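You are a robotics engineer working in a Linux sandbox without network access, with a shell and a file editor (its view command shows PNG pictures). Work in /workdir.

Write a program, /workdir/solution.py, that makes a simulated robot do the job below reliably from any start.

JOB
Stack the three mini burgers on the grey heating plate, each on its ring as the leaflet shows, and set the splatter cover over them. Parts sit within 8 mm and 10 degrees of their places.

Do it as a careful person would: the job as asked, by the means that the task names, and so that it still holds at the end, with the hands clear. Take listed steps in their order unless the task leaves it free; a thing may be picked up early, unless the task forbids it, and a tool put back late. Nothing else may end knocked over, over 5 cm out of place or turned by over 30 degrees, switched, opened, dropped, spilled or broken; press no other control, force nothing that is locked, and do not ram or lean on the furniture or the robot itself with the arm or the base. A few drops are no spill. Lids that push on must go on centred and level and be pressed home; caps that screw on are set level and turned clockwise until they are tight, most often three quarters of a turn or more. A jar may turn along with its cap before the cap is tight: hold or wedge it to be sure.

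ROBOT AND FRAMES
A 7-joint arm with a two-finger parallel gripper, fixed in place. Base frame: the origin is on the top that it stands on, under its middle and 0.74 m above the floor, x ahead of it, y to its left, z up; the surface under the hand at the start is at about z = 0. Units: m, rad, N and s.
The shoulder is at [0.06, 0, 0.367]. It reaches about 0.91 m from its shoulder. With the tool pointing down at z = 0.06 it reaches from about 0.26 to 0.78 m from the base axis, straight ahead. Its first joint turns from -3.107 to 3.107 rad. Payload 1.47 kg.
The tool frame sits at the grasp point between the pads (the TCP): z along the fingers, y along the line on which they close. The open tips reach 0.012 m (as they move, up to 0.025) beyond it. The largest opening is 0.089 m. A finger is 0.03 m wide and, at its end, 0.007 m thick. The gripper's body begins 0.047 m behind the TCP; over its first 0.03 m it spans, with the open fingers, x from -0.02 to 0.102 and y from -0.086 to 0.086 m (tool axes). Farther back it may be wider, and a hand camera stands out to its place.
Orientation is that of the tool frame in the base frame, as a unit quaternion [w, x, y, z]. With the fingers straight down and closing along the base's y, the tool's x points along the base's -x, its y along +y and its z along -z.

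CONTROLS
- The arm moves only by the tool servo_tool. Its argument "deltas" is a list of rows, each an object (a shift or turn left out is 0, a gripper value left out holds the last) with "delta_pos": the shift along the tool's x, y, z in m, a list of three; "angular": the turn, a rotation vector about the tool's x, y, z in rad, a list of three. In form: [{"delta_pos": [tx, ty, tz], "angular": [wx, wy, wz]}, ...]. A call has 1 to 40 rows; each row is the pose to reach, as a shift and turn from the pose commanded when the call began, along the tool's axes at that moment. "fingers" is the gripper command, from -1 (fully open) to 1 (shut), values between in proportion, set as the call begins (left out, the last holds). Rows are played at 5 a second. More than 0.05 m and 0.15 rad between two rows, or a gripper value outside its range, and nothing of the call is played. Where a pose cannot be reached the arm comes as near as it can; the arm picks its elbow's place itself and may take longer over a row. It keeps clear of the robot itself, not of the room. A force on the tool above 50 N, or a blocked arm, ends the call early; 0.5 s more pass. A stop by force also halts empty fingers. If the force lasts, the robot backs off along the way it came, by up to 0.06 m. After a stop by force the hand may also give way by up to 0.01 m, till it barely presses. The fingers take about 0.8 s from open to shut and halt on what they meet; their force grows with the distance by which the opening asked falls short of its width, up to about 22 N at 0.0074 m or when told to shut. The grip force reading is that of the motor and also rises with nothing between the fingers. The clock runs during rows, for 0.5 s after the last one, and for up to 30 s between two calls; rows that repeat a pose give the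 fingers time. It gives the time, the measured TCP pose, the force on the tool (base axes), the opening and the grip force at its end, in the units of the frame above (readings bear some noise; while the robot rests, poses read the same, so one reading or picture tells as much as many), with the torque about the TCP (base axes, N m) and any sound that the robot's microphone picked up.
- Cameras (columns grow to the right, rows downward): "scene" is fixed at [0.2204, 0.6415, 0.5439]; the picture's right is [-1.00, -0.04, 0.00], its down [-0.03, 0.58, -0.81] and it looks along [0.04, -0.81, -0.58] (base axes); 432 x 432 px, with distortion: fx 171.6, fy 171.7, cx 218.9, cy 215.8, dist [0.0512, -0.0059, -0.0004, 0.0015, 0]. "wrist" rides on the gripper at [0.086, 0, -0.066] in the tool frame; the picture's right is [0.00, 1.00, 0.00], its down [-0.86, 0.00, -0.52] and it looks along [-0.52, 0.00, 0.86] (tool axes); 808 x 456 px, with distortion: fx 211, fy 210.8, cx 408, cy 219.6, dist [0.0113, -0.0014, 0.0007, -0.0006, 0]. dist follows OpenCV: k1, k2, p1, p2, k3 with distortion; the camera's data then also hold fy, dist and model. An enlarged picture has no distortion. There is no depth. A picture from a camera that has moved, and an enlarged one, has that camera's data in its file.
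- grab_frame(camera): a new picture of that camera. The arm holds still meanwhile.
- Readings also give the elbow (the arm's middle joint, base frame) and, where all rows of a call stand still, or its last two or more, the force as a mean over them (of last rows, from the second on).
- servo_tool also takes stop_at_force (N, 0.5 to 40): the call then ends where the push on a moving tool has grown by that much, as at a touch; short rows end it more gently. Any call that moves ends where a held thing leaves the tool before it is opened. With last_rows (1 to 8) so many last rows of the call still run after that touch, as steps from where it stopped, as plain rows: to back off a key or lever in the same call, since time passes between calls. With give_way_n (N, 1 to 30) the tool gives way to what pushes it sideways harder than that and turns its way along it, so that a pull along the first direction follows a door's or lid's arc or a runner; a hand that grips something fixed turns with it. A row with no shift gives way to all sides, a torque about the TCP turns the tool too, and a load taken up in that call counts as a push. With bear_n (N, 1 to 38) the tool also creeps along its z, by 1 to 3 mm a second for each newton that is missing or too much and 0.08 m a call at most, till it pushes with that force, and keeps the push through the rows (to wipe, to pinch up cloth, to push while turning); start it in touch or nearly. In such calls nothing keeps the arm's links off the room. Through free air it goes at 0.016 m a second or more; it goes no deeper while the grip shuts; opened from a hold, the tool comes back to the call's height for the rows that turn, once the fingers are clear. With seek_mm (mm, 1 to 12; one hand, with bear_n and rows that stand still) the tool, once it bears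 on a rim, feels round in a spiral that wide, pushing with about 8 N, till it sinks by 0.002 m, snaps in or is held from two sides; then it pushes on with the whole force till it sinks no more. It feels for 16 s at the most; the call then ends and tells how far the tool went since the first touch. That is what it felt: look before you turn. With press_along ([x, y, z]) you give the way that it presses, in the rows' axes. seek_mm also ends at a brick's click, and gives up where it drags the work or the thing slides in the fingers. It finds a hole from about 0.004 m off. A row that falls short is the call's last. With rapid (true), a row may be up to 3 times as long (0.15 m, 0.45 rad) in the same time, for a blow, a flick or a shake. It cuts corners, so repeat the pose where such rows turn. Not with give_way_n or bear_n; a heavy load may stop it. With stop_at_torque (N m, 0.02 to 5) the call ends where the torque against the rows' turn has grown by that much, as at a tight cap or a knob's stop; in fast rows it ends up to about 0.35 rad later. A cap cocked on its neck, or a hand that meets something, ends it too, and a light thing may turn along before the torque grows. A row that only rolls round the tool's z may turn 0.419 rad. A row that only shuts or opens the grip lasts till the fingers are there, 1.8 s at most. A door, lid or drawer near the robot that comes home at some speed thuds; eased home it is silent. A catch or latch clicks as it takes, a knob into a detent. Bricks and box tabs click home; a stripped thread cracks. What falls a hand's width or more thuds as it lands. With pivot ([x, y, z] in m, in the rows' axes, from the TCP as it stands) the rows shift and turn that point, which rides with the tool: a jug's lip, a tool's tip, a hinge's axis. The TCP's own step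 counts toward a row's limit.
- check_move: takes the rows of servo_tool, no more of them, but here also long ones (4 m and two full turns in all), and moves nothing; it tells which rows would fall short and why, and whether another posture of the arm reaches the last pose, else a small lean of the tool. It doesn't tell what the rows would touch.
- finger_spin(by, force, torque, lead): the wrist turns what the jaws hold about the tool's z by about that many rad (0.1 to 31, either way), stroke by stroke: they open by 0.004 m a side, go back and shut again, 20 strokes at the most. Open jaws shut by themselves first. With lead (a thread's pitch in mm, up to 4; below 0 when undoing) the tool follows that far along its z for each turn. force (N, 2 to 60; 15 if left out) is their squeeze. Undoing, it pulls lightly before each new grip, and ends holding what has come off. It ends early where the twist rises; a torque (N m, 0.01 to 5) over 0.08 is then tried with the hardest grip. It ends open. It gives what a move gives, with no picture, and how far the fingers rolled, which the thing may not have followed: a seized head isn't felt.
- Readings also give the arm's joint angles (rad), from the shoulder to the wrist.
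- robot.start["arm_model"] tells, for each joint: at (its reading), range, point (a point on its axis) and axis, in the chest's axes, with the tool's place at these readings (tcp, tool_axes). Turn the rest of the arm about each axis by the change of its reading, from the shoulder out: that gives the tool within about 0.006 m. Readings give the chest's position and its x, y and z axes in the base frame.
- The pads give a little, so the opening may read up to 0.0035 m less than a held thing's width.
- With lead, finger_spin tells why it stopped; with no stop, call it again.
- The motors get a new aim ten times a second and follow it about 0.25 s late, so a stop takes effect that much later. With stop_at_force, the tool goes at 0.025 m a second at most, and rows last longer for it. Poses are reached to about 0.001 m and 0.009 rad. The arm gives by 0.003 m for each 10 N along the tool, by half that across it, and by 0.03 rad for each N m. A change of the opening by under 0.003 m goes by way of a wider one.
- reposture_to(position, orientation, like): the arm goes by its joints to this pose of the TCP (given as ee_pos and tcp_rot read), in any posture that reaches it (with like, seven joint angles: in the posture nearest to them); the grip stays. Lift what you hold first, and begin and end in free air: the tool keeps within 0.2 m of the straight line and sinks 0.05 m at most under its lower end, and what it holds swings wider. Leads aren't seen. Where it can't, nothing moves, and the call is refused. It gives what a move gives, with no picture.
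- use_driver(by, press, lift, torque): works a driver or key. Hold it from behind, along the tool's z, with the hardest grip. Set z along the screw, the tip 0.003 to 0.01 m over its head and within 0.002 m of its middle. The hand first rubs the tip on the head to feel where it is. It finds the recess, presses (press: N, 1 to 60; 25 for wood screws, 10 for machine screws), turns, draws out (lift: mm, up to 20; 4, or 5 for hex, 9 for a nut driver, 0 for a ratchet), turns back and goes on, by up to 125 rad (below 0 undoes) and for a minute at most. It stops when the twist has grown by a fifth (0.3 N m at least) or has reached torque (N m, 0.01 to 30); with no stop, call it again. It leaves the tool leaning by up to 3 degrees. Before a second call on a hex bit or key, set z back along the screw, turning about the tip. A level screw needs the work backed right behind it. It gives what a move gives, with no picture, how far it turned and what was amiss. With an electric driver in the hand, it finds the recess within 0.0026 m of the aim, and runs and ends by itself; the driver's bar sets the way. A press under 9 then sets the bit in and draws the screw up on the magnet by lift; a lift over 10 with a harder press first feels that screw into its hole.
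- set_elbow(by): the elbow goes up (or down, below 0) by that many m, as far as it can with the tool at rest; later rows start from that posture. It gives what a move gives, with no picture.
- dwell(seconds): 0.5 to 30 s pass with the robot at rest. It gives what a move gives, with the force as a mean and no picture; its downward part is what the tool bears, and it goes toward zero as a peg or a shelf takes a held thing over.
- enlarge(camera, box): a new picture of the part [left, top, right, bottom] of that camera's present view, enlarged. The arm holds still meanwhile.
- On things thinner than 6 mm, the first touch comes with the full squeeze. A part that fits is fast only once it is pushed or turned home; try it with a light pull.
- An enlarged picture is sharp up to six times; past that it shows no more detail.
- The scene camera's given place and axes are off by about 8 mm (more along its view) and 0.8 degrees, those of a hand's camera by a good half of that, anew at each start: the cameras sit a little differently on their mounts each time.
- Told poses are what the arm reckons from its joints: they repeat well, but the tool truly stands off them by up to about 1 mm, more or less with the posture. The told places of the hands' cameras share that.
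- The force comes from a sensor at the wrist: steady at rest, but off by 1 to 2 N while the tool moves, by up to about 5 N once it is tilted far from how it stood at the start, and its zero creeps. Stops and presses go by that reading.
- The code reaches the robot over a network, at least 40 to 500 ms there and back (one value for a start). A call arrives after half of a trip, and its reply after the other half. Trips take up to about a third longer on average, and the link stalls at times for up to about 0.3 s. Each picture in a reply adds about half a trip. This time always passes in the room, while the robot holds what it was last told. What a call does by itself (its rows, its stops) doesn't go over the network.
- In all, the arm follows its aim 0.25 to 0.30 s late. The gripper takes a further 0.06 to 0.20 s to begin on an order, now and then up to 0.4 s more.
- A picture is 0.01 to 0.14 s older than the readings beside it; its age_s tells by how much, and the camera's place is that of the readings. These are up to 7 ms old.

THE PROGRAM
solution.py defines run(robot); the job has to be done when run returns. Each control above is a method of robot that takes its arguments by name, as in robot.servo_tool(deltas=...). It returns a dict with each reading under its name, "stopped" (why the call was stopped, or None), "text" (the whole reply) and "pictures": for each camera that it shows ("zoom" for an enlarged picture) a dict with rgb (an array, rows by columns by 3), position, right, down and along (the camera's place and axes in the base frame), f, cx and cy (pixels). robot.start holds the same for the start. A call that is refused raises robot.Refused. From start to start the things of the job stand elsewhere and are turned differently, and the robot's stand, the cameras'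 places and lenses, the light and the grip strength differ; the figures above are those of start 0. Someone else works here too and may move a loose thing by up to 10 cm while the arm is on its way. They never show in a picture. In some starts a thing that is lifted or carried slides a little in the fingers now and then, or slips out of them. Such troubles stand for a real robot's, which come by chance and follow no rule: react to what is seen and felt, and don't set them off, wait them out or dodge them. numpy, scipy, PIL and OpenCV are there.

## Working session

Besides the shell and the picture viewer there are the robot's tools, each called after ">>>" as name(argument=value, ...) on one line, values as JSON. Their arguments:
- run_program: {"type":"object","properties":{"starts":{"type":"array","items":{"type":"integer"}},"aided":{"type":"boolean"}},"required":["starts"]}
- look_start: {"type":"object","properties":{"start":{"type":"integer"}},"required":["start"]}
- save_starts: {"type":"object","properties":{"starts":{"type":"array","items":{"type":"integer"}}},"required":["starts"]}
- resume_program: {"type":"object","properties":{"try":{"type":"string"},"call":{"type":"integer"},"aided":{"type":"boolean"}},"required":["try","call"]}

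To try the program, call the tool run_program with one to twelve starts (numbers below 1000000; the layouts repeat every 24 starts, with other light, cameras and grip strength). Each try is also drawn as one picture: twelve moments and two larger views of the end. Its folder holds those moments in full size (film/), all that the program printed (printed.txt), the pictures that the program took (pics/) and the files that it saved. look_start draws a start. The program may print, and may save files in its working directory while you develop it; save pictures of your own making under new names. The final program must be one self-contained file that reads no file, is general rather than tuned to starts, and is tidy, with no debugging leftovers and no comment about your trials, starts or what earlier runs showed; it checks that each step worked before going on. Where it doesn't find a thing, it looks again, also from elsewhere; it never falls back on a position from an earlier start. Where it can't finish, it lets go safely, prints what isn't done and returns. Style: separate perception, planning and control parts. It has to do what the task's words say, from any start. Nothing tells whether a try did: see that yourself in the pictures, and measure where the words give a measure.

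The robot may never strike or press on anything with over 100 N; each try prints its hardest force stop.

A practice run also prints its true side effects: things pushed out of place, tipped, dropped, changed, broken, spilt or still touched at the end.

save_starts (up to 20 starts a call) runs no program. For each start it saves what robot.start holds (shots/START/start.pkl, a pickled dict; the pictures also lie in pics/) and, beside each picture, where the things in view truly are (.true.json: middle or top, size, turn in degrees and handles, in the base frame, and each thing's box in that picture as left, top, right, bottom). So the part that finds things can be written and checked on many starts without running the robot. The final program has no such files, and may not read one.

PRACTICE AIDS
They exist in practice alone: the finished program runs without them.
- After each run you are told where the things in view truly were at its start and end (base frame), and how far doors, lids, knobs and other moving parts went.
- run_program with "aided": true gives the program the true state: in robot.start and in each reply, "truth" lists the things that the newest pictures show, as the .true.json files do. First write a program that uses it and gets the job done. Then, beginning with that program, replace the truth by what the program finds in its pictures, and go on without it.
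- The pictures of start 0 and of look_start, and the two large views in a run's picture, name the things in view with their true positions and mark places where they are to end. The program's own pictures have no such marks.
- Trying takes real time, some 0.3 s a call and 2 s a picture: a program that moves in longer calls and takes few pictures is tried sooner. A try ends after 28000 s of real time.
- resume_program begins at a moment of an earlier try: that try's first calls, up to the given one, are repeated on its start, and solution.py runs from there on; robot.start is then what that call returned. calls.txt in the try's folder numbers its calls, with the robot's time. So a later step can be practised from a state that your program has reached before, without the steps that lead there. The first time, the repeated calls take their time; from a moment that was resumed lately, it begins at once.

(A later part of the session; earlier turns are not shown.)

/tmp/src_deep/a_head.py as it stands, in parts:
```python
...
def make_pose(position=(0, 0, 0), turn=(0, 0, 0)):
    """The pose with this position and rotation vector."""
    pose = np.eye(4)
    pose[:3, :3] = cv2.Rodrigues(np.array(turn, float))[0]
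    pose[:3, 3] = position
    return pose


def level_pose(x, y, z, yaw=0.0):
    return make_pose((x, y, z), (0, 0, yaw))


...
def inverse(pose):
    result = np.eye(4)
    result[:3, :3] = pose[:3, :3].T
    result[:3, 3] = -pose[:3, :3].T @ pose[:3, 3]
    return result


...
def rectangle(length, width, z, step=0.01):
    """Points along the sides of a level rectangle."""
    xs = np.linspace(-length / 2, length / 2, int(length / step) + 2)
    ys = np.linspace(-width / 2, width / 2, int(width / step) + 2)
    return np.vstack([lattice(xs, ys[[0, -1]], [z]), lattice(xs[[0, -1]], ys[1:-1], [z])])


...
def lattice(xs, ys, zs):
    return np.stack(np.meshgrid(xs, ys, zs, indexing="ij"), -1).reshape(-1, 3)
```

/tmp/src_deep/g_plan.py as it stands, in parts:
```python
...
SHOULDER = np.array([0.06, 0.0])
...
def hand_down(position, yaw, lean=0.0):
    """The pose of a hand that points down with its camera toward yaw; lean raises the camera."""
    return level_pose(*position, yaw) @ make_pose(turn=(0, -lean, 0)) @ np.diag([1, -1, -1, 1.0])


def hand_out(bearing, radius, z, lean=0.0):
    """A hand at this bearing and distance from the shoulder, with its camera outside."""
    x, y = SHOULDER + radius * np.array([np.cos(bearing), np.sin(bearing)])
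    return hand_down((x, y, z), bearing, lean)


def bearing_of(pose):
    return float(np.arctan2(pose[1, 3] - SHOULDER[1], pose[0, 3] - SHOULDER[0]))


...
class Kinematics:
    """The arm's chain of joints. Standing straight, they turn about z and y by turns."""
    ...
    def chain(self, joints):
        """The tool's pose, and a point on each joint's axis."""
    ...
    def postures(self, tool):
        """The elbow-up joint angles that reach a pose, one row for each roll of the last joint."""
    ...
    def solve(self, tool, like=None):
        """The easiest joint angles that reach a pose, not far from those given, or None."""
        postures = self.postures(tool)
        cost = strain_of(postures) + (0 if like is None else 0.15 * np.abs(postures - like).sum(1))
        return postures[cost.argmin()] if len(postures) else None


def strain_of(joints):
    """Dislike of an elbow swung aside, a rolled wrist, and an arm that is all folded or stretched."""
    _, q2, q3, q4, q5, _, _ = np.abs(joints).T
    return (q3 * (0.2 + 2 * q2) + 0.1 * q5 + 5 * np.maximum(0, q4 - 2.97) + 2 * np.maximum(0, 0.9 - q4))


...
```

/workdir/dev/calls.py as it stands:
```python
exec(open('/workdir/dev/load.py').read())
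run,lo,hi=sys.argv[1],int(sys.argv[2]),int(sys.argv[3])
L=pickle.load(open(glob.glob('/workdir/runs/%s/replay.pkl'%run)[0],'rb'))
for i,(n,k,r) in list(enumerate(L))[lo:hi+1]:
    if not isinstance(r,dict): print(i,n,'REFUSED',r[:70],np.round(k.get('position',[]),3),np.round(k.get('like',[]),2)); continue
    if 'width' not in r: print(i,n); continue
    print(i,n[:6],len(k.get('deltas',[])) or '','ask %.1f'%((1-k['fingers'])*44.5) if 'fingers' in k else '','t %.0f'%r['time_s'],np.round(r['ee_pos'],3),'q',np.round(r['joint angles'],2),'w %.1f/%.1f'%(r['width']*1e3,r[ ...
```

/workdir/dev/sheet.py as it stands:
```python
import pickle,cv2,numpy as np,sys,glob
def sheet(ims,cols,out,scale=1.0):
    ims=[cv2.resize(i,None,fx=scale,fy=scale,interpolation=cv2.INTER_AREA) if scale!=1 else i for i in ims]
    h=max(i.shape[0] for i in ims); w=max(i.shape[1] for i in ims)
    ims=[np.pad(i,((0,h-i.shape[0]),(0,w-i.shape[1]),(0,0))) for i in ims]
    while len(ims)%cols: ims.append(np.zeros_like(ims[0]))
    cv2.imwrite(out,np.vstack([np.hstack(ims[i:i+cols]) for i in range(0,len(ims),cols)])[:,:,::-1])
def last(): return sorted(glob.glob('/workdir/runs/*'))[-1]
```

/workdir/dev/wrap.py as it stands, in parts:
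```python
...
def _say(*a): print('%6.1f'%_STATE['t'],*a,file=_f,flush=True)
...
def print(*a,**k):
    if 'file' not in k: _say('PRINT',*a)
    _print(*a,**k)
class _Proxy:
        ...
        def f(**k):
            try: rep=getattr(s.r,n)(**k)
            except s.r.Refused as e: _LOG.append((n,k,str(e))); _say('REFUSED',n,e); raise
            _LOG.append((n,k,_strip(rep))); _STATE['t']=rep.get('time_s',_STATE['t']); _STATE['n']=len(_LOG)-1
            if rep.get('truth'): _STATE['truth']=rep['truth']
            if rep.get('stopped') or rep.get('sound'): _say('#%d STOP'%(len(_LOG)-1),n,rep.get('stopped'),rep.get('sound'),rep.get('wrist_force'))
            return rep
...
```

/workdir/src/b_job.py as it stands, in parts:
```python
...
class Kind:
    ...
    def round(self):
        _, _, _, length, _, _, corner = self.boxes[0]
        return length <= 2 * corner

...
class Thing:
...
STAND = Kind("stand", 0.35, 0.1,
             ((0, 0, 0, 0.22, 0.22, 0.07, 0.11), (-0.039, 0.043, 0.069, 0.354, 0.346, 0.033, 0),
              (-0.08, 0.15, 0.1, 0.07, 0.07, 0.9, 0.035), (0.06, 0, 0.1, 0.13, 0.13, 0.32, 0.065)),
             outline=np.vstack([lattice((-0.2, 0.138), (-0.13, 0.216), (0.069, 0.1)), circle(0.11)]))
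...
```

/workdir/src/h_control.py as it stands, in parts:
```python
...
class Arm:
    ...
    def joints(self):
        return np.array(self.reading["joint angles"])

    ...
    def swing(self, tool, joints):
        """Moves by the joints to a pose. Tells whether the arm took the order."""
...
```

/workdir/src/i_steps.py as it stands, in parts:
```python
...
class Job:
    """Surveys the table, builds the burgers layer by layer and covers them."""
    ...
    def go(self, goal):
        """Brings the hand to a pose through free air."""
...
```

```bash
cd /workdir && python dev/calls.py 022_start113 22 75 | cut -c1-210
```

```text
22 grab_frame
23 repost   t 50 [ 0.347 -0.078  0.186] q [-0.22 -0.33 -0.05  2.83 -0.01  0.64 -0.4 ] w 88.8/0.0  
24 repost   t 52 [0.288 0.066 0.184] q [ 0.27 -0.6   0.02  3.02  0.02  0.72  0.79] w 88.8/0.1  
25 grab_frame
26 servo_ 1 ask 71.4 t 55 [0.289 0.066 0.184] q [ 0.27 -0.6   0.02  3.02  0.02  0.72  0.79] w 70.8/0.1  
27 repost   t 59 [0.26  0.015 0.074] q [-0.12  0.25  0.31  2.69  2.78 -0.22 -2.08] w 70.8/0.0 want [0.26  0.015 0.074] like [-0.04  0.25  0.18  2.67  2.94 -0.23 -2.28] 
28 grab_frame
29 servo_ 1  t 61 [0.259 0.014 0.074] q [-0.12  0.26  0.32  2.68  2.78 -0.23 -2.08] w 70.8/0.0  
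30 servo_ 14  t 64 [0.259 0.014 0.033] q [ 0.14  0.4   0.08  2.67  2.7  -0.08 -1.96] w 70.8/0.1  
31 servo_ 1 ask 51.4 t 66 [0.259 0.014 0.034] q [ 0.14  0.4   0.09  2.67  2.7  -0.08 -1.96] w 51.6/2.1  
32 dwell   t 67 [0.259 0.014 0.033] q [ 0.14  0.4   0.09  2.67  2.7  -0.08 -1.96] w 51.6/1.1  
33 servo_ 3  t 68 [0.259 0.014 0.084] q [-0.23  0.22  0.44  2.7   2.77 -0.26 -2.06] w 51.6/0.9  
34 servo_ 6  t 70 [ 0.285 -0.121  0.079] q [-0.88  0.38  0.54  2.51  2.59 -0.37 -2.57] w 51.6/1.5  
35 grab_frame
36 servo_ 2  t 72 [ 0.286 -0.121  0.048] q [-0.72  0.45  0.39  2.51  2.47 -0.27 -2.44] w 51.6/1.3  
37 servo_ 9  t 74 [ 0.285 -0.122  0.031] q [-0.62  0.5   0.3   2.5   2.43 -0.22 -2.38] w 51.6/1.1  
38 servo_ 1 ask 71.4 t 76 [ 0.285 -0.122  0.031] q [-0.62  0.5   0.3   2.5   2.43 -0.22 -2.38] w 71.2/0.0  
39 servo_ 2  t 77 [ 0.285 -0.123  0.081] q [-0.94  0.38  0.6   2.51  2.54 -0.38 -2.54] w 71.2/0.0  
40 grab_frame
41 repost   t 84 [ 0.19  -0.118  0.127] q [-0.67 -0.15 -0.13  2.88  0.05  0.87 -0.89] w 71.2/0.0  
42 grab_frame
43 servo_ 1 ask 71.4 t 86 [ 0.19  -0.118  0.127] q [-0.67 -0.14 -0.13  2.88  0.05  0.87 -0.89] w 71.2/0.0  
44 repost   t 91 [ 0.175 -0.036  0.073] q [-0.53  0.5  -0.11  2.59 -2.85 -0.51  2.18] w 71.2/0.1  
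45 grab_frame
46 servo_ 1  t 93 [ 0.174 -0.04   0.074] q [-0.62  0.5  -0.1   2.59 -2.83 -0.52  2.11] w 71.2/0.0  
47 servo_ 14  t 96 [ 0.163 -0.025  0.038] q [-0.62  0.63 -0.11  2.6  -2.71 -0.4   1.95] w 71.2/0.0  
48 servo_ 1 ask 51.4 t 98 [ 0.163 -0.025  0.038] q [-0.62  0.63 -0.11  2.6  -2.71 -0.4   1.95] w 52.0/1.2  
49 dwell   t 99 [ 0.163 -0.025  0.038] q [-0.62  0.63 -0.11  2.6  -2.71 -0.4   1.95] w 52.0/0.8  
50 servo_ 2  t 100 [ 0.176 -0.044  0.082] q [-0.52  0.48 -0.22  2.58 -2.77 -0.57  2.02] w 52.0/1.6  
51 repost   t 102 [ 0.176 -0.045  0.13 ] q [-0.58  0.3  -0.13  2.61 -2.91 -0.7   2.21] w 52.0/0.9  
52 reposture_to REFUSED it found no way there; nothing moved [ 0.317 -0.155  0.13 ] [-0.55 -0.11  0.    2.86  0.    0.39 -0.11]
53 servo_ 3  t 103 [ 0.24  -0.025  0.121] q [-0.63  0.26 -0.04  2.63 -2.65 -0.59  2.01] w 52.0/1.4  
54 servo_ 3  t 105 [ 0.3   -0.026  0.12 ] q [-0.69  0.22  0.04  2.66 -2.38 -0.47  1.8 ] w 52.0/0.8  
55 servo_ 3  t 106 [ 0.349 -0.045  0.122] q [-0.77  0.18  0.13  2.68 -2.1  -0.35  1.57] w 52.0/1.1  
56 servo_ 2  t 107 [ 0.386 -0.072  0.128] q [-0.79  0.15  0.18  2.66 -1.96 -0.24  1.51] w 52.0/0.9  
57 servo_ 2  t 108 [ 0.403 -0.108  0.135] q [-0.49  0.13 -0.1   2.6  -2.02 -0.17  1.66] w 52.0/0.6  
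58 servo_ 2  t 109 [ 0.405 -0.14   0.138] q [ 0.23  0.22 -0.81  2.48 -2.26 -0.24  2.03] w 52.0/1.6  
59 servo_ 2  t 110 [ 0.391 -0.164  0.14 ] q [ 0.48  0.36 -1.08  2.4  -2.37 -0.34  2.23] w 52.0/1.4  
60 servo_ 2  t 111 [ 0.367 -0.178  0.138] q [ 0.44  0.43 -1.1   2.37 -2.43 -0.44  2.29] w 52.0/1.7  
61 servo_ 2  t 112 [ 0.34  -0.173  0.134] q [ 0.4   0.47 -1.11  2.37 -2.43 -0.55  2.3 ] w 52.0/1.0  
62 servo_ 2  t 114 [ 0.318 -0.155  0.131] q [ 0.31  0.49 -1.07  2.37 -2.41 -0.66  2.25] w 52.0/0.6  
63 servo_ 3  t 115 [ 0.307 -0.183  0.128] q [ 0.14  0.69 -1.06  2.22 -2.34 -0.89  2.36] w 52.0/1.5  
64 servo_ 3  t 116 [ 0.296 -0.207  0.13 ] q [ 0.01  0.87 -1.06  2.06 -2.32 -1.11  2.53] w 52.0/1.3  
65 servo_ 2  t 117 [ 0.295 -0.209  0.088] q [-0.07  0.93 -0.96  2.05 -2.25 -1.04  2.49] w 52.0/1.2  
66 grab_frame
67 servo_ 2  t 119 [ 0.298 -0.208  0.055] q [-0.05  1.02 -0.92  2.02 -2.21 -0.99  2.52] w 52.0/1.6  
68 servo_ 9  t 121 [ 0.297 -0.208  0.038] q [-0.08  1.05 -0.89  2.02 -2.18 -0.96  2.51] w 52.0/1.3  
69 servo_ 1 ask 71.4 t 122 [ 0.297 -0.208  0.038] q [-0.08  1.05 -0.89  2.02 -2.18 -0.96  2.51] w 71.6/0.0  
70 servo_ 3  t 124 [ 0.297 -0.208  0.088] q [-0.    0.96 -1.    2.05 -2.26 -1.03  2.54] w 71.6/0.1  
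71 grab_frame
72 servo_ 1 ask 89.0 t 126 [ 0.297 -0.208  0.087] q [-0.    0.96 -1.    2.05 -2.26 -1.03  2.54] w 88.8/0.0  
73 servo_ 1 ask 89.0 t 128 [ 0.297 -0.208  0.087] q [-0.    0.96 -1.    2.05 -2.26 -1.03  2.54] w 88.8/0.1  
74 servo_ 1 ask 89.0 t 131 [ 0.297 -0.208  0.087] q [-0.    0.96 -1.    2.05 -2.26 -1.03  2.54] w 88.8/0.0  
75 servo_ 1 ask 89.0 t 133 [ 0.297 -0.208  0.087] q [-0.    0.96 -1.    2.05 -2.26 -1.03  2.54] w 88.8/0.0  
```

```bash
cd /workdir && python - <<'E'
exec(open('/workdir/dev/load.py').read())
class R: start=pickle.load(open('/workdir/shots/0/start.pkl','rb'))
K=Kinematics(R.start)
print(K.shoulder,K.upper_arm,K.forearm,K.hand)
# map of postures vs radius, twist, lean at z=.03 and .09
for z in (.035,.09):
  print('z',z)
  for r in (.12,.15,.18,.2,.22,.25,.28):
    for lean in (0,.15,.3):
        row=[]
        for tw in np.radians(np.arange(0,181,30)):
            T=hand_out(0,r,z)@level_pose(0,0,0,-tw)
            T=hand_down(T[:3,3],tw,lean)
            P=K.postures(T)
            N=P[np.abs(P[:,4])<1.2] if len(P) else P
            if len(N): q=N[strain_of(N).argmin()]; s='N%.2f/%5.2f'%(q[3],q[5])
            else: s='     -     '
            q=K.solve(T)
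            s+=' ' if q is None else 'F' if abs(q[4])>2.3 else 'M' if abs(q[4])>.8 else '.'
            row.append(s)
        print(r,'%.2f'%lean,' '.join(row))
E
```

```text
[0.06   0.     0.3671] [ 0.0525 -0.0001  0.2931] [-0.0774  0.      0.3426] [-0.0759  0.      0.2468]
z 0.035
0.12 0.00      -     F      -     F      -     F      -     F      -     F      -     F      -     F
0.12 0.15      -     F      -     F      -     F      -     F      -     M      -     M      -     M
0.12 0.30      -            -     F      -     F      -     M      -     F N3.05/ 0.23F N3.07/ 0.19F
0.15 0.00      -     F      -     F      -     F      -     F      -     F      -     F      -     F
0.15 0.15      -     F      -     F      -     F N3.07/-0.82M N3.07/-0.33M N3.05/-0.12F N3.04/-0.05M
0.15 0.30      -     F      -     F      -     M N3.07/-0.34M N3.02/ 0.13M N3.01/ 0.24M N3.04/ 0.19.
0.18 0.00 N3.08/-0.43F N3.08/-0.43F N3.08/-0.43F N3.08/-0.43F N3.08/-0.43F N3.08/-0.43F N3.08/-0.43F
0.18 0.15      -     F N3.08/-1.08F N3.07/-0.75F N3.07/-0.34M N2.99/-0.12M N2.97/ 0.06M N2.98/ 0.08M
0.18 0.30      -     F      -     F N3.07/-0.80M N3.00/-0.17M N2.99/ 0.13F N2.92/ 0.31M N2.95/ 0.26.
0.2 0.00 N3.07/-0.27M N3.07/-0.27M N3.07/-0.27M N3.07/-0.27M N3.07/-0.27M N3.07/-0.27M N3.07/-0.27M
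0.2 0.15 N3.08/-0.88F N3.07/-0.76F N3.08/-0.47M N3.05/-0.23M N2.97/-0.04M N2.93/ 0.11M N2.97/ 0.08.
0.2 0.30      -     F N3.08/-1.19F N3.07/-0.56M N2.97/-0.09M N2.93/ 0.18F N2.91/ 0.25. N2.88/ 0.30.
0.22 0.00 N3.05/-0.19M N3.05/-0.19M N3.05/-0.19M N3.05/-0.19M N3.05/-0.19M N3.05/-0.19M N3.04/-0.20M
0.22 0.15 N3.08/-0.61F N3.08/-0.53F N3.06/-0.34M N2.96/-0.17M N2.97/-0.01F N2.89/ 0.14M N2.94/ 0.10.
0.22 0.30 N3.07/-1.17F N3.08/-0.92F N3.04/-0.45. N2.95/-0.05M N2.87/ 0.24F N2.85/ 0.29. N2.82/ 0.34.
0.25 0.00 N2.96/-0.12. N2.96/-0.12. N2.96/-0.12. N2.96/-0.12. N2.96/-0.12. N2.96/-0.12. N2.95/-0.12.
0.25 0.15 N3.04/-0.43F N3.02/-0.39F N2.96/-0.26. N2.90/-0.07M N2.83/ 0.13M N2.85/ 0.13. N2.84/ 0.16.
0.25 0.30 N3.08/-0.80F N3.05/-0.67F N2.93/-0.39M N2.81/ 0.14M N2.77/ 0.32. N2.75/ 0.35. N2.72/ 0.40.
0.28 0.00 N2.86/-0.05. N2.86/-0.05. N2.86/-0.05. N2.86/-0.05. N2.86/-0.05. N2.86/-0.05. N2.86/-0.05.
0.28 0.15 N2.95/-0.35. N2.93/-0.30. N2.83/-0.18M N2.75/ 0.10M N2.75/ 0.18M N2.76/ 0.20. N2.75/ 0.22.
0.28 0.30 N3.01/-0.69. N2.97/-0.58. N2.81/-0.34M N2.72/ 0.25M N2.68/ 0.37. N2.65/ 0.41. N2.62/ 0.46.
z 0.09
0.12 0.00      -     F      -     F      -     F      -     F      -     F      -     F      -     F
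0.12 0.15      -            -     F      -     F      -     F      -     F      -     F      -     F
0.12 0.30      -            -            -     F      -     F      -     F      -     F      -     F
0.15 0.00      -     F      -     F      -     F      -     F      -     F      -     F      -     F
0.15 0.15      -     F      -     F      -     F      -     F      -     F      -     F      -     F
0.15 0.30      -            -     F      -     F      -     F      -     F N3.07/ 0.69F N3.07/ 0.60F
0.18 0.00      -     F      -     F      -     F      -     F      -     F      -     F      -     F
0.18 0.15      -     F      -     F      -     F      -     F      -     F N3.07/ 0.55F N3.08/ 0.49F
0.18 0.30      -     F      -     F      -     M      -     F N3.07/ 0.47F N3.02/ 0.51. N2.99/ 0.55F
0.2 0.00      -     F      -     F      -     F      -     F      -     F      -     F      -     F
0.2 0.15      -     M      -     M      -     F N3.07/ 0.39F N3.07/ 0.35F N3.07/ 0.34F N3.05/ 0.38F
0.2 0.30      -     F      -     M      -     M N3.07/ 0.38F N3.01/ 0.46. N2.95/ 0.52. N2.92/ 0.57F
0.22 0.00 N3.07/ 0.20F N3.07/ 0.20F N3.07/ 0.20F N3.07/ 0.20F N3.07/ 0.20F N3.07/ 0.20F N3.07/ 0.20F
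0.22 0.15      -     M      -     F N3.08/ 0.13F N3.06/ 0.24F N3.03/ 0.30F N3.00/ 0.35. N2.98/ 0.38F
0.22 0.30      -     F      -     M N3.08/ 0.05M N3.00/ 0.39F N2.94/ 0.48. N2.88/ 0.54. N2.86/ 0.58F
0.25 0.00 N3.01/ 0.17. N3.01/ 0.17. N3.01/ 0.17. N3.01/ 0.17. N3.01/ 0.17. N3.01/ 0.17. N3.01/ 0.18F
0.25 0.15 N3.01/-0.09M N3.00/ 0.01F N2.99/ 0.15M N2.97/ 0.25. N2.93/ 0.32. N2.90/ 0.37. N2.88/ 0.41F
0.25 0.30 N3.08/-0.79F N3.07/-0.47M N2.99/ 0.08M N2.91/ 0.39F N2.85/ 0.49. N2.78/ 0.57. N2.76/ 0.61.
0.28 0.00 N2.91/ 0.19. N2.91/ 0.19. N2.91/ 0.19. N2.91/ 0.19. N2.91/ 0.19. N2.91/ 0.19. N2.91/ 0.20.
0.28 0.15 N2.96/-0.05M N2.91/ 0.06M N2.91/ 0.16M N2.88/ 0.26. N2.84/ 0.34. N2.80/ 0.40. N2.78/ 0.44.
0.28 0.30 N3.07/-0.43F N3.01/-0.32M N2.89/ 0.15M N2.82/ 0.40M N2.74/ 0.52. N2.68/ 0.59. N2.65/ 0.65.
```

```bash
cd /workdir && python - <<'E'
exec(open('/workdir/dev/load.py').read())
class R: start=pickle.load(open('/workdir/shots/0/start.pkl','rb'))
K=Kinematics(R.start)
D=pickle.load(open('/tmp/flips.pkl','rb'))
print(D[0])
rows=[]
for run,i,a,b,ok,res,w,dt in D:
    a,b=np.array(a),np.array(b)
    if abs(a[4]-b[4])<1.2 and ok: continue
    if ok: b=np.array(res)
    P=np.array([K.chain(q)[0][:3,3] for q in np.linspace(a,b,21)])
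    sink=min(P[0,2],P[-1,2])-P[:,2].min()
    dev=np.linalg.norm(P-np.linspace(P[0],P[-1],21),axis=1).max()
    rmin=np.linalg.norm(P[:,:2]-SHOULDER,axis=1).min()
    rows.append((ok,abs(a[4]-b[4]),abs(a[6]-b[6]),sink,dev,rmin,P[:,2].min(),max(a[3],b[3]),dt or 0))
rows=np.array(rows,float)
for ok in (0,1):
    r=rows[rows[:,0]==ok]; print(ok,len(r))
    for j,n in enumerate('dq5 dq7 sink dev rmin zmin q4 dt'.split(),1): print('  ',n,np.percentile(r[:,j],[0,10,25,50,75,90,100]).round(3))
E
```

```text
('/016_start17', 2, array([-1.258,  0.138, -0.077,  1.953,  0.012,  1.051,  1.801]), array([-1.3305, -0.4448, -0.0008,  2.4527, -0.0005,  0.6837,  0.    ]), True, array([-1.292, -0.443, -0.035,  2.45 , -0.031,  0.688,  0.024]), 0.0887, 2.9)
0 123
   dq5 [0.026 1.003 1.517 2.616 2.947 2.974 4.076]
   dq7 [0.034 0.667 1.432 2.343 2.72  2.989 3.731]
   sink [0.    0.    0.    0.    0.003 0.004 0.026]
   dev [0.    0.034 0.072 0.118 0.154 0.186 0.322]
   rmin [0.123 0.177 0.184 0.21  0.233 0.3   0.412]
   zmin [0.073 0.081 0.094 0.122 0.128 0.13  0.28 ]
   q4 [2.018 2.626 2.736 2.854 2.946 3.112 3.157]
   dt [0. 0. 0. 0. 0. 0. 0.]
1 129
   dq5 [0.001 1.403 1.453 1.67  2.757 2.934 3.456]
   dq7 [0.002 0.972 1.22  1.606 2.454 2.951 3.456]
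   sink [0.    0.    0.    0.    0.002 0.004 0.015]
   dev [0.    0.037 0.05  0.086 0.134 0.169 0.226]
   rmin [0.119 0.177 0.19  0.217 0.3   0.384 0.573]
   zmin [0.034 0.074 0.083 0.124 0.129 0.131 0.194]
   q4 [2.149 2.578 2.707 2.854 2.946 3.021 3.115]
   dt [ 1.2  2.5  2.7  4.1  5.1  6.6 14.4]
```

```bash
cd /workdir && cat dev/build.py dev/survey_only.py; cat dev/ed.py
```

```text
import glob,sys
s=''.join(open(f).read() for f in sorted(glob.glob('/workdir/src/*.py')))
if 'final' not in sys.argv: s+=open('/workdir/dev/wrap.py').read()
for a in sys.argv[1:]:
    if a!='final': s+=open('/workdir/dev/%s.py'%a).read()
open('/workdir/solution.py','w').write(s); compile(s,'solution.py','exec'); print(len(s.splitlines()),'lines')

def _work(self):
    try: self.survey()
    except Trouble as t: _say('TROUBLE',t)
Job.work=_work; Job.report=lambda s: None
def sub(f,*pairs):
    p='/workdir/src/%s.py'%f; s=open(p).read()
    for a,b in zip(pairs[::2],pairs[1::2]):
        assert s.count(a)==1,(f,a,s.count(a)); s=s.replace(a,b)
    open(p,'w').write(s)
def cut(f,a,b,new):
    """replace from start of a up to start of b"""
    p='/workdir/src/%s.py'%f; s=open(p).read(); i=s.index(a); j=s.index(b,i+1) if b else len(s)
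    open(p,'w').write(s[:i]+new+s[j:])
```

```bash
cd /workdir && cat > dev/exp_flip.py <<'E'

def _work(self):
    arm,K=self.arm,self.planner.kinematics
    def sw(tool,q,tag):
        t0=arm.reading['time_s']; a=arm.joints; ok=arm.swing(tool,q)
        _say('FLIP',tag,'ok' if ok else 'NO','from',a.round(2),'like',q.round(2),'got',arm.joints.round(2),'dt %.1f'%(arm.reading['time_s']-t0)); return ok
    def fam(tool,q5):
        P=K.postures(tool); return P[np.abs(P[:,4]-q5).argmin()] if len(P) else None
    seed=int(abs(arm.joints[0])*1e3)%3
    self.go(hand_out(bearing_of(arm.tool), 0.44, 0.39, 0.45))
    b=(-0.9,0.0,0.9)[seed]
    for r,z in ((.3,.3),(.36,.3),(.42,.3),(.3,.2),(.36,.2),(.42,.2),(.26,.2),(.22,.2)):
      for tw,sg in ((0,1),(0,-1),(1.5,1),(1.5,-1),(-1.5,1),(-1.5,-1)):
        T=hand_out(b,r,z)@level_pose(0,0,0,tw)
        N,F=fam(T,0),fam(T,sg*2.8)
        if N is None or abs(F[4]-sg*2.8)>.3: _say('none',r,z,tw,sg); continue
        tag='r%.2f z%.2f tw%.1f sg%d'%(r,z,tw,sg)
        if abs(N[4])<.5: sw(T,N,'toN '+tag)
        if sw(T,F,'NF '+tag) and abs(N[4])<.5:
            if not sw(T,N,'FN '+tag):
                for q5 in np.linspace(F[4],0,5)[1:]: sw(T,fam(T,q5),'stepFN '+tag)
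        elif abs(arm.joints[4])<1:
            for q5 in np.linspace(0,F[4],5)[1:]: sw(T,fam(T,q5),'stepNF '+tag)
            for q5 in np.linspace(F[4],0,5)[1:]: sw(T,fam(T,q5),'stepFN '+tag)
Job.work=_work; Job.report=lambda s: None
E
python dev/build.py exp_flip
python - <<'E'
exec(open('/workdir/dev/load.py').read())
class R: start=pickle.load(open('/workdir/shots/0/start.pkl','rb'))
K=Kinematics(R.start)
for r,z in ((.3,.3),(.36,.2),(.42,.3)):
    P=K.postures(hand_out(0,r,z)); print(r,z,len(P)); print(P[::8].round(2))
E
python - <<'E'
import glob,pickle
for s in (0,3,8,9,12):
    try: print(s,pickle.load(open('/workdir/shots/%d/start.pkl'%s,'rb'))['joint angles'])
    except Exception as e: print(s,e)
E
```

```text
1999 lines
0.3 0.3 75
[[ 0.   -0.57 -0.    2.64 -0.    1.07  0.  ]
 [ 0.76 -0.74 -0.67  2.61 -0.47  1.18  0.42]
 [ 1.32 -1.24 -0.98  2.55 -0.9   1.59  0.84]
 [-1.79 -0.76  1.26  2.24 -2.39 -1.28  2.25]
 [-1.61 -0.36  1.35  2.18 -2.74 -1.08  2.67]
 [ 1.52 -0.24 -1.35  2.17  2.87 -1.04 -2.83]
 [ 1.72 -0.6  -1.3   2.21  2.52 -1.18 -2.41]
 [ 1.92 -1.1  -1.18  2.29  2.17 -1.52 -1.99]
 [-0.99 -0.88  0.83  2.59  0.64  1.29 -0.58]
 [-0.31 -0.59  0.28  2.63  0.18  1.09 -0.16]]
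0.36 0.2 75
[[ 0.   -0.15 -0.    2.61 -0.    0.68  0.  ]
 [ 1.21 -0.41 -1.23  2.58 -0.56  0.78  0.42]
 [ 1.49 -1.1  -1.39  2.51 -1.15  1.3   0.84]
 [ 1.02  0.79 -1.41  2.14 -2.22 -1.07  2.25]
 [ 0.74  0.44 -0.94  2.07 -2.67 -0.86  2.67]
 [-0.56  0.36  0.69  2.06  2.83 -0.82 -2.83]
 [-0.95  0.62  1.26  2.11  2.4  -0.96 -2.41]
 [ 2.09 -1.26 -1.48  2.2   1.88 -1.46 -1.99]
 [-1.33 -0.59  1.34  2.56  0.77  0.9  -0.58]
 [-0.72 -0.2   0.74  2.61  0.21  0.69 -0.16]]
0.42 0.3 61
[[ 0.   -0.13 -0.    2.27 -0.    1.01  0.  ]
 [ 1.38 -0.5  -1.25  2.24 -0.53  1.13  0.42]
 [ 1.73 -1.25 -1.21  2.16 -1.1   1.67  0.84]
 [ 0.79  0.61 -1.18  1.69 -2.55 -1.25  2.62]
 [-0.5   0.43  0.69  1.66  2.85 -1.16 -2.88]
 [-0.87  0.77  1.4   1.72  2.36 -1.34 -2.46]
 [-1.59 -0.9   1.28  2.2   0.87  1.39 -0.68]
 [-1.19 -0.32  1.11  2.26  0.33  1.05 -0.26]]
0 [-0.916, -0.497, 0.257, 2.628, 0.15, 1.0, 2.375]
3 [1.147, -0.291, -0.833, 2.531, -0.293, 0.831, -2.608]
8 [1.541, -0.532, -1.239, 2.334, -0.576, 1.079, -2.491]
9 [-1.506, -0.291, 0.101, 2.618, 0.04, 0.813, 1.705]
12 [1.524, -0.538, -1.246, 2.335, -0.585, 1.072, -2.51]
```

>>> run_program(starts=[3,9,0], aided=true)

```text
start 3: the program ran to its end; ended at 579 s after 145 calls; force stops 0; side effects: none; picture: runs/023_start3/film.png
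truly, at the start (base frame, m): heating plate middle [0.275, 0.061, 0.007], turned -94.0 degrees; mini bun base middle [0.234, 0.286, 0.018], turned -90.0 degrees; mini patty middle [0.442, -0.446, 0.006], turned 70.0 degrees; cheddar square middle [0.414, -0.358, 0.02], turned -90.0 degrees; tomato slice middle [0.531, -0.373, 0.005], turned 64.0 degrees; mini bun top middle [0.467, 0.299, 0.012], turned -132.0 degrees; mini bun base middle [0.557, 0.425, 0.008], turned -82.0 degrees; mini patty middle [0.061, -0.27, 0.006], turned -156.0 degrees; cheddar square middle [0.414, -0.27, 0.02], turned -90.0 degrees; mini patty middle [0.191, -0.182, 0.014], turned 128.0 degrees; mini bun top middle [0.266, 0.061, 0.018], turned -79.0 degrees; mini bun base middle [0.241, 0.572, 0.008], turned 127.0 degrees; chicken fillet middle [0.55, -0.166, 0.008], turned -124.0 degrees; onion ring middle [0.316, -0.299, 0.016], turned 39.0 degrees; cheddar square middle [0.414, -0.182, 0.02], turned -90.0 degrees; mini bun top middle [0.362, 0.585, 0.012], turned 21.0 degrees
truly, at the end (base frame, m): heating plate middle [0.275, 0.061, 0.007], turned -94.0 degrees; mini bun base middle [0.234, 0.286, 0.018], turned -90.0 degrees; mini patty middle [0.442, -0.446, 0.006], turned 70.0 degrees; cheddar square middle [0.414, -0.358, 0.02], turned -90.0 degrees; tomato slice middle [0.531, -0.373, 0.005], turned 64.0 degrees; mini bun top middle [0.467, 0.299, 0.012], turned -132.0 degrees; mini bun base middle [0.557, 0.425, 0.008], turned -82.0 degrees; mini patty middle [0.061, -0.27, 0.006], turned -156.0 degrees; cheddar square middle [0.414, -0.27, 0.02], turned -90.0 degrees; mini patty middle [0.191, -0.182, 0.014], turned 128.0 degrees; mini bun top middle [0.266, 0.061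, 0.018], turned -79.0 degrees; chicken fillet middle [0.55, -0.166, 0.008], turned -124.0 degrees; onion ring middle [0.316, -0.299, 0.016], turned 39.0 degrees; cheddar square middle [0.414, -0.182, 0.02], turned -90.0 degrees; splatter cover middle [0.438, 0.074, 0.051], turned -102.0 degrees; fillings board middle [0.328, -0.27, 0.009], turned -90.0 degrees

start 9: the program ran to its end; ended at 537 s after 145 calls; force stops 0; side effects: none; picture: runs/023_start9/film.png
truly, at the start (base frame, m): heating plate middle [0.291, -0.2, 0.007], turned -86.0 degrees; mini bun base middle [0.262, 0.097, 0.018], turned 89.0 degrees; mini patty middle [0.248, -0.521, 0.016], turned 134.0 degrees; cheddar square middle [0.414, -0.608, 0.02], turned -90.0 degrees; tomato slice middle [0.184, -0.644, 0.011], turned -177.0 degrees; mini bun top middle [0.297, -0.107, 0.018], turned 45.0 degrees; mini bun base middle [0.466, 0.016, 0.008], turned 1.0 degrees; mini patty middle [0.115, -0.166, 0.006], turned -32.0 degrees; cheddar square middle [0.414, -0.52, 0.02], turned -90.0 degrees; mini patty middle [0.09, -0.47, 0.006], turned 154.0 degrees; mini bun top middle [0.453, 0.128, 0.012], turned -105.0 degrees; mini bun base middle [0.205, 0.281, 0.018], turned -147.0 degrees; chicken fillet middle [0.278, -0.661, 0.016], turned -131.0 degrees; onion ring middle [0.537, -0.605, 0.006], turned -20.0 degrees; cheddar square middle [0.414, -0.432, 0.02], turned -90.0 degrees; mini bun top middle [0.297, 0.196, 0.022], turned -62.0 degrees
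truly, at the end (base frame, m): heating plate middle [0.291, -0.2, 0.007], turned -86.0 degrees; mini bun base middle [0.262, 0.097, 0.018], turned 89.0 degrees; mini patty middle [0.248, -0.521, 0.016], turned 134.0 degrees; cheddar square middle [0.414, -0.608, 0.02], turned -90.0 degrees; tomato slice middle [0.184, -0.644, 0.011], turned -177.0 degrees; mini bun top middle [0.297, -0.107, 0.018], turned 45.0 degrees; mini bun base middle [0.466, 0.016, 0.008], turned 1.0 degrees; mini patty middle [0.115, -0.166, 0.006], turned -32.0 degrees; cheddar square middle [0.414, -0.52, 0.02], turned -90.0 degrees; mini patty middle [0.09, -0.47, 0.006], turned 154.0 degrees; mini bun top middle [0.453, 0.128, 0.012], turned -105.0 degrees; mini bun base middle [0.205, 0.281, 0.018], turned -147.0 degrees; chicken fillet middle [0.278, -0.661, 0.016], turned -131.0 degrees; onion ring middle [0.537, -0.605, 0.006], turned -20.0 degrees; cheddar square middle [0.414, -0.432, 0.02], turned -90.0 degrees; mini bun top middle [0.297, 0.196, 0.022], turned -62.0 degrees

start 0: the program ran to its end; ended at 568 s after 159 calls; force stops 0; side effects: none; picture: runs/023_start0/film.png
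truly, at the start (base frame, m): heating plate middle [0.273, -0.2, 0.007], turned -90.0 degrees; mini bun base middle [0.201, 0.058, 0.018], turned -53.0 degrees; mini patty middle [0.234, -0.513, 0.016], turned -97.0 degrees; cheddar square middle [0.414, -0.608, 0.02], turned -90.0 degrees; tomato slice middle [0.435, -0.699, 0.005], turned -73.0 degrees; mini bun top middle [0.406, 0.161, 0.017], turned 80.0 degrees; mini bun base middle [0.524, 0.268, 0.008], turned 62.0 degrees; mini patty middle [0.558, -0.449, 0.006], turned 68.0 degrees; cheddar square middle [0.414, -0.52, 0.02], turned -90.0 degrees; mini patty middle [0.276, -0.401, 0.016], turned -161.0 degrees; mini bun top middle [0.433, 0.026, 0.012], turned 93.0 degrees; mini bun base middle [0.185, 0.306, 0.015], turned 153.0 degrees; chicken fillet middle [0.178, -0.3, 0.008], turned -145.0 degrees; onion ring middle [0.32, -0.683, 0.006], turned -179.0 degrees; cheddar square middle [0.414, -0.432, 0.02], turned -90.0 degrees; mini bun top middle [0.292, 0.02, 0.02], turned 167.0 degrees
truly, at the end (base frame, m): heating plate middle [0.273, -0.2, 0.007], turned -90.0 degrees; mini bun base middle [0.201, 0.058, 0.018], turned -53.0 degrees; mini patty middle [0.234, -0.513, 0.016], turned -97.0 degrees; mini bun top middle [0.406, 0.161, 0.017], turned 80.0 degrees; mini bun base middle [0.524, 0.268, 0.008], turned 62.0 degrees; mini patty middle [0.558, -0.449, 0.006], turned 68.0 degrees; cheddar square middle [0.414, -0.52, 0.02], turned -90.0 degrees; mini patty middle [0.276, -0.401, 0.016], turned -161.0 degrees; mini bun top middle [0.433, 0.026, 0.012], turned 93.0 degrees; mini bun base middle [0.185, 0.306, 0.015], turned 153.0 degrees; chicken fillet middle [0.178, -0.3, 0.008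], turned -145.0 degrees; cheddar square middle [0.414, -0.432, 0.02], turned -90.0 degrees; mini bun top middle [0.292, 0.02, 0.02], turned 167.0 degrees; splatter cover middle [0.439, -0.21, 0.051], turned -76.0 degrees; bun board middle [0.286, 0.165, 0.005], turned -92.0 degrees; leaflet middle [0.643, -0.142, 0.133], turned -94.0 degrees
```

```bash
cd /workdir && for s in 3 9 0; do echo == $s; grep FLIP runs/023_start$s/dev.txt | awk '{print $3,$4,$5,$8}' | sort | uniq -c | awk '{k=$2" "$5; a[k]+=$1} END{for(k in a) printf "%s:%d  ",k,a[k]; print ""}'; grep FLIP runs/023_start$s/dev.txt | grep " NO " | cut -c8-200 | head -14; done; grep FLIP runs/023_start9/dev.txt | head -8 | cut -c8-220
```

```text
== 3
NF ok:48  FN ok:48  toN ok:48  
== 9
NF ok:48  FN ok:48  toN ok:48  
== 0
NF ok:46  stepNF ok:8  FN ok:46  NF NO:2  stepFN ok:7  toN ok:48  stepFN NO:1  
FLIP NF r0.30 z0.20 tw-1.5 sg1 NO from [ 0.05 -0.36 -0.05  2.81 -0.03  0.7  -1.48] like [-0.98  0.25  1.11  2.3   2.81 -0.76  2.01] got [ 0.05 -0.36 -0.05  2.81 -0.03  0.7  -1.48] dt 0.0
FLIP NF r0.22 z0.20 tw0.0 sg-1 NO from [-0.   -0.76  0.    3.06  0.    0.84  0.  ] like [-1.18 -0.25  1.02  2.59 -2.81 -0.71  2.72] got [-0.   -0.76  0.    3.06  0.    0.84  0.  ] dt 0.0
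FLIP stepFN r0.22 z0.20 tw0.0 sg-1 NO from [-1.72 -1.    1.24  2.71 -2.11 -1.18  1.86] like [ 1.07 -1.53 -1.15  2.94 -1.15  1.61  0.89] got [-1.72 -1.    1.24  2.71 -2.11 -1.18  1.86] dt 0.0
FLIP toN r0.30 z0.30 tw0.0 sg1 ok from [-1.41 -0.44  0.    2.45  0.01  0.69 -0.01] like [-0.9  -0.57 -0.    2.64 -0.    1.07  0.  ] got [-0.92 -0.57  0.02  2.64  0.01  1.07 -0.01] dt 1.5
FLIP NF r0.30 z0.30 tw0.0 sg1 ok from [-0.92 -0.57  0.02  2.64  0.01  1.07 -0.01] like [ 0.68 -0.32 -1.36  2.17  2.78 -1.07 -2.72] got [ 0.73 -0.39 -1.35  2.18  2.71 -1.09 -2.64] dt 4.5
FLIP FN r0.30 z0.30 tw0.0 sg1 ok from [ 0.73 -0.39 -1.35  2.18  2.71 -1.09 -2.64] like [-0.9  -0.57 -0.    2.64 -0.    1.07  0.  ] got [-0.92 -0.57  0.02  2.64  0.01  1.07 -0.01] dt 3.9
FLIP toN r0.30 z0.30 tw0.0 sg-1 ok from [-0.92 -0.57  0.02  2.64  0.01  1.07 -0.01] like [-0.9  -0.57 -0.    2.64 -0.    1.07  0.  ] got [-0.9  -0.57 -0.    2.64 -0.    1.07 -0.  ] dt 0.9
FLIP NF r0.30 z0.30 tw0.0 sg-1 ok from [-0.9  -0.57 -0.    2.64 -0.    1.07 -0.  ] like [-2.49 -0.32  1.36  2.17 -2.78 -1.07  2.72] got [-2.52 -0.36  1.35  2.18 -2.74 -1.09  2.66] dt 4.7
FLIP FN r0.30 z0.30 tw0.0 sg-1 ok from [-2.52 -0.36  1.35  2.18 -2.74 -1.09  2.66] like [-0.9  -0.57 -0.    2.64 -0.    1.07  0.  ] got [-0.91 -0.57  0.01  2.64  0.01  1.08 -0.01] dt 4.1
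FLIP toN r0.30 z0.30 tw1.5 sg1 ok from [-0.91 -0.57  0.01  2.64  0.01  1.08 -0.01] like [-0.9  -0.57 -0.    2.64 -0.    1.07  1.5 ] got [-0.89 -0.57 -0.01  2.64 -0.    1.07  1.5 ] dt 2.6
FLIP NF r0.30 z0.30 tw1.5 sg1 ok from [-0.89 -0.57 -0.01  2.64 -0.    1.07  1.5 ] like [ 0.68 -0.32 -1.36  2.17  2.78 -1.07 -1.22] got [ 0.7  -0.36 -1.35  2.18  2.74 -1.08 -1.18] dt 5.8
```

```bash
cd /workdir && python - <<'E'
exec(open('/workdir/dev/load.py').read())
class R: start=pickle.load(open('/workdir/shots/0/start.pkl','rb'))
K=Kinematics(R.start)
D=pickle.load(open('/tmp/flips.pkl','rb'))
for run,i,a,b,ok,res,w,dt in D:
    if not ok and abs(a[4]-b[4])<1.0: print(run,i,np.round(a,2),np.round(b,2),K.chain(a)[0][:3,3].round(2),K.chain(b)[0][:3,3].round(2))
for sh in ((-.15,2.6),(-.35,2.6),(.1,2.3),(-.1,2.4),(-.45,2.8)):
    print(sh,[K.chain(np.array([0,sh[0],0,sh[1],q5,(np.pi-sum(sh))*np.cos(q5),0]))[0][:3,3].round(2) for q5 in (0,.75,1.5,2.2,2.9)])
E
```

```text
/018_start17 261 [ 0.28 -0.25 -0.05  2.94 -0.09  0.6  -0.21] [-0.53  0.01  0.99  3.   -0.07  0.29 -0.  ] [0.29 0.05 0.14] [0.25 0.1  0.08]
/018_start17 266 [ 0.36  0.01  0.11  2.99 -0.02  0.29 -0.04] [-0.53  0.01  0.98  3.   -0.07  0.29 -0.  ] [0.25 0.1  0.08] [0.25 0.1  0.08]
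/018_start17 358 [ 0.37  0.96 -1.6   1.89 -2.17 -1.41  3.06] [-0.26  0.52 -0.56  2.02 -1.27  0.1   2.91] [ 0.39 -0.22  0.28] [ 0.51 -0.42  0.19]
s/018_start7 117 [ 0.25  0.29 -0.05  2.83  1.   -0.26 -0.36] [ 0.69 -0.06 -0.01  3.   -0.    0.2  -0.01] [ 0.38 -0.06  0.08] [0.26 0.16 0.1 ]
/019_start49 255 [-0.7  -0.    0.14  2.91  0.67 -0.01  0.08] [ 0.    0.09 -0.14  2.96  1.38 -0.41 -0.22] [ 0.31 -0.21  0.12] [ 0.27 -0.2   0.13]
/019_start58 255 [-1.06 -0.11 -0.01  2.86 -0.01  0.39  0.25] [-0.4   0.26  0.07  2.94  0.93 -0.65  0.06] [ 0.2  -0.26  0.13] [ 0.29 -0.25  0.13]
022_start112 338 [-0.09 -0.06 -0.44  2.99 -2.45 -0.07  1.98] [-0.36 -0.2   0.11  2.91 -2.97 -0.27  2.8 ] [ 0.23 -0.03  0.09] [ 0.23 -0.03  0.13]
022_start112 515 [ 2.05 -0.52 -1.4   2.84  2.16 -0.64 -1.53] [-0.29  0.1   0.69  2.71  2.94 -0.35 -2.49] [0.24 0.06 0.13] [0.24 0.06 0.11]
022_start114 122 [-0.71 -0.26  0.74  2.92 -2.52 -0.33  2.43] [-0.03  0.03  0.01  2.94 -2.44 -0.03  2.29] [0.24 0.05 0.13] [0.24 0.05 0.08]
/022_start56 269 [-1.35  1.   -0.02  1.27  0.11  0.78 -0.08] [-0.95  0.05  0.01  2.94 -0.77 -0.17  0.35] [ 0.21 -0.67  0.08] [ 0.31 -0.2   0.12]
/022_start60 282 [-3.    1.46  1.24  2.94 -1.52  0.9  -0.68] [-2.61  0.03  1.37  2.65 -2.28 -0.78  0.71] [ 0.29 -0.14  0.13] [ 0.29 -0.14  0.22]
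/022_start60 288 [-3.06  1.46  1.44  2.93 -1.63  0.74 -0.49] [-2.91 -0.07  1.52  2.78 -1.74 -0.74  0.16] [ 0.31 -0.22  0.2 ] [ 0.31 -0.22  0.22]
/022_start60 295 [-2.2   0.69  0.77  2.85 -1.67 -0.15 -0.21] [-1.31  0.37 -0.02  2.77 -1.83 -0.61 -0.  ] [ 0.32 -0.12  0.1 ] [ 0.29 -0.13  0.12]
(-0.15, 2.6) [array([0.42, 0.  , 0.2 ]), array([0.48, 0.04, 0.23]), array([ 0.51, -0.06,  0.26]), array([ 0.4 , -0.14,  0.24]), array([ 0.28, -0.05,  0.21])]
(-0.35, 2.6) [array([0.4 , 0.  , 0.26]), array([0.47, 0.06, 0.3 ]), array([ 0.52, -0.06,  0.35]), array([ 0.39, -0.15,  0.31]), array([ 0.26, -0.06,  0.26])]
(0.1, 2.3) [array([0.51, 0.  , 0.21]), array([0.57, 0.04, 0.24]), array([ 0.6 , -0.06,  0.27]), array([ 0.48, -0.14,  0.24]), array([ 0.36, -0.05,  0.21])]
(-0.1, 2.4) [array([0.47, 0.  , 0.25]), array([0.53, 0.06, 0.29]), array([ 0.58, -0.06,  0.33]), array([ 0.45, -0.15,  0.29]), array([ 0.32, -0.06,  0.25])]
(-0.45, 2.8) [array([0.35, 0.  , 0.22]), array([0.42, 0.05, 0.26]), array([ 0.46, -0.06,  0.3 ]), array([ 0.34, -0.14,  0.26]), array([ 0.21, -0.05,  0.22])]
```

```bash
cd /workdir && cat > /tmp/sep.py <<'E'
exec(open('/workdir/dev/load.py').read())
class R: start=pickle.load(open('/workdir/shots/0/start.pkl','rb'))
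K=Kinematics(R.start)
D=pickle.load(open('/tmp/flips.pkl','rb'))
def frames(q):
    pose=np.eye(4); F=[]
    for point,axis,angle in zip(K.points,K.axes,q-K.home):
        t=make_pose(turn=axis*angle); t[:3,3]=point-t[:3,:3]@point; pose=pose@t; F.append(pose)
    return F
Z=frames(np.zeros(7)); P0=K.chain(np.zeros(7))[1]
rng=np.random.default_rng(0)
S=[]
for run,i,a,b,ok,res,w,dt in D:
    if ok and abs(a[4]-b[4])<.5 and max(a[3],b[3])<2.9 and rng.random()>.05: continue
    if ok: b=np.array(res)
    Q=np.linspace(a,b,15)
    S.append((ok,np.array([[f@inverse(z) for f,z in zip(frames(q),Z)] for q in Q]),Q))
ok=np.array([s[0] for s in S]); F=np.array([s[1] for s in S]); Q=np.array([s[2] for s in S])
print(len(S),ok.sum())
pickle.dump((ok,F,Q,P0,K.straight),open('/tmp/sep.pkl','wb'))
stand=Thing(STAND,np.eye(4))
def auc(x):
    return (x[ok][:,None]>x[~ok][None]).mean()
res=[]
for link,c in ((3,P0[4]),(4,P0[4]),(5,P0[5]),(6,K.straight[:3,3])):
  zs=(-.12,-.08,-.04,0,.04,.08) if link<6 else (-.2,-.15,-.1,-.05,0)
  for d in lattice((-.12,-.08,-.04,0,.04,.08,.12),(-.08,-.04,0,.04,.08),zs):
    p=np.r_[c+d,1]; W=(F[:,:,link]@p)[...,:3]
    feats={'axis':np.linalg.norm(W[...,:2]-SHOULDER,axis=-1).min(1),'z':W[...,2].min(1),
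      'sink':W[...,2].min(1)-np.minimum(W[:,0,2],W[:,-1,2]),
      'shoulder':np.linalg.norm(W-K.shoulder,axis=-1).min(1),'slab':np.hypot(np.maximum(W[...,0]-.138,0),np.maximum(W[...,2]-.1,0)).min(1)}
    for k,x in feats.items(): res.append((auc(x),link,k,d,np.percentile(x[~ok],[50,90]).round(3),np.percentile(x[ok],[1,10]).round(3)))
res.sort(key=lambda r:-r[0])
seen=Counter()
for r in res:
    seen[r[1:3]]+=1
    if seen[r[1:3]]==1: print(r)
E
python /tmp/sep.py
```

```text
1496 1373
(np.float64(0.93045316469188), 5, 'shoulder', array([-0.12,  0.04, -0.12]), array([0.199, 0.289]), array([0.154, 0.243]))
(np.float64(0.9228204809360548), 4, 'shoulder', array([-0.12,  0.04, -0.12]), array([0.153, 0.294]), array([0.113, 0.246]))
(np.float64(0.917751763096655), 4, 'slab', array([-0.12,  0.08, -0.12]), array([0.333, 0.362]), array([0.283, 0.345]))
(np.float64(0.9176925491032041), 5, 'axis', array([-0.12,  0.08,  0.  ]), array([0.18 , 0.289]), array([0.104, 0.246]))
(np.float64(0.9111612456255662), 4, 'z', array([-0.12,  0.08, -0.12]), array([0.426, 0.444]), array([0.35 , 0.431]))
(np.float64(0.8972577999632874), 4, 'axis', array([-0.12,  0.08,  0.08]), array([0.215, 0.316]), array([0.129, 0.27 ]))
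(np.float64(0.8400393180916514), 6, 'axis', array([ 0. ,  0. , -0.2]), array([0.209, 0.275]), array([0.172, 0.238]))
(np.float64(0.8336797351950213), 6, 'shoulder', array([ 0. ,  0. , -0.2]), array([0.213, 0.284]), array([0.185, 0.243]))
(np.float64(0.8300439959971341), 5, 'slab', array([-0.12,  0.08, -0.12]), array([0.361, 0.413]), array([0.323, 0.355]))
(np.float64(0.8148378424789346), 6, 'z', array([ 0.12,  0.08, -0.2 ]), array([0.279, 0.313]), array([0.195, 0.266]))
(np.float64(0.8141687243529391), 6, 'sink', array([ 0.12, -0.04,  0.  ]), array([-0.009,  0.   ]), array([-0.027,  0.   ]))
(np.float64(0.8060149574547457), 5, 'z', array([ 0.12,  0.08, -0.12]), array([0.448, 0.495]), array([0.294, 0.441]))
(np.float64(0.8022015762765057), 6, 'slab', array([ 0.12,  0.08, -0.2 ]), array([0.194, 0.235]), array([0.117, 0.183]))
(np.float64(0.7315652034888885), 3, 'slab', array([ 0.12, -0.08, -0.12]), array([0.327, 0.339]), array([0.203, 0.305]))
(np.float64(0.7273373243564919), 3, 'z', array([ 0.12, -0.08, -0.12]), array([0.421, 0.438]), array([0.292, 0.387]))
(np.float64(0.7209362916644462), 5, 'sink', array([-0.12,  0.  , -0.08]), array([-0.003,  0.   ]), array([-0.012,  0.   ]))
(np.float64(0.48951024106016733), 4, 'sink', array([0.  , 0.08, 0.  ]), array([0., 0.]), array([-0.015,  0.   ]))
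(np.float64(0.44382072371342796), 3, 'axis', array([ 0.12, -0.08,  0.08]), array([0.164, 0.233]), array([0.086, 0.116]))
(np.float64(0.3597250102144139), 3, 'shoulder', array([ 0.08,  0.08, -0.12]), array([0.159, 0.204]), array([0.126, 0.136]))
(np.float64(0.3349380325558536), 3, 'sink', array([ 0.08, -0.04,  0.08]), array([0., 0.]), array([-0.005,  0.   ]))
```

```bash
cd /workdir && cat > /tmp/sep2.py <<'E'
import pickle,numpy as np,cv2
ok,F,Q,P0,S=pickle.load(open('/tmp/sep.pkl','rb'))
im=np.full((900,1400,3),255,np.uint8)
def panel(x0,y0,i,j,ri,rj):
    for o in (True,False):
        for q in Q[ok==o]:
            if o and abs(q[0,4]-q[-1,4])<.5 and abs(q[0,4])<.4: continue
            p=np.c_[x0+(q[:,i]-ri[0])/(ri[1]-ri[0])*680,y0+430-(q[:,j]-rj[0])/(rj[1]-rj[0])*430].astype(np.int32)
            cv2.polylines(im,[p],False,(0,160,0) if o else (0,0,255),1,cv2.LINE_AA)
    cv2.rectangle(im,(x0,y0),(x0+680,y0+430),(0,0,0)); cv2.putText(im,'q%d %s vs q%d %s'%(j+1,rj,i+1,ri),(x0+5,y0+15),0,.5,(0,0,0))
panel(5,5,4,3,(-3.1,3.1),(2,3.2)); panel(705,5,4,5,(-3.1,3.1),(-1.2,1.2)); panel(5,455,4,6,(-3.1,3.1),(-3.1,3.1)); panel(705,455,4,1,(-3.1,3.1),(-1,1))
cv2.imwrite('/workdir/dev/a.png',im)
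E
python /tmp/sep2.py
```

```text
(no output)
```

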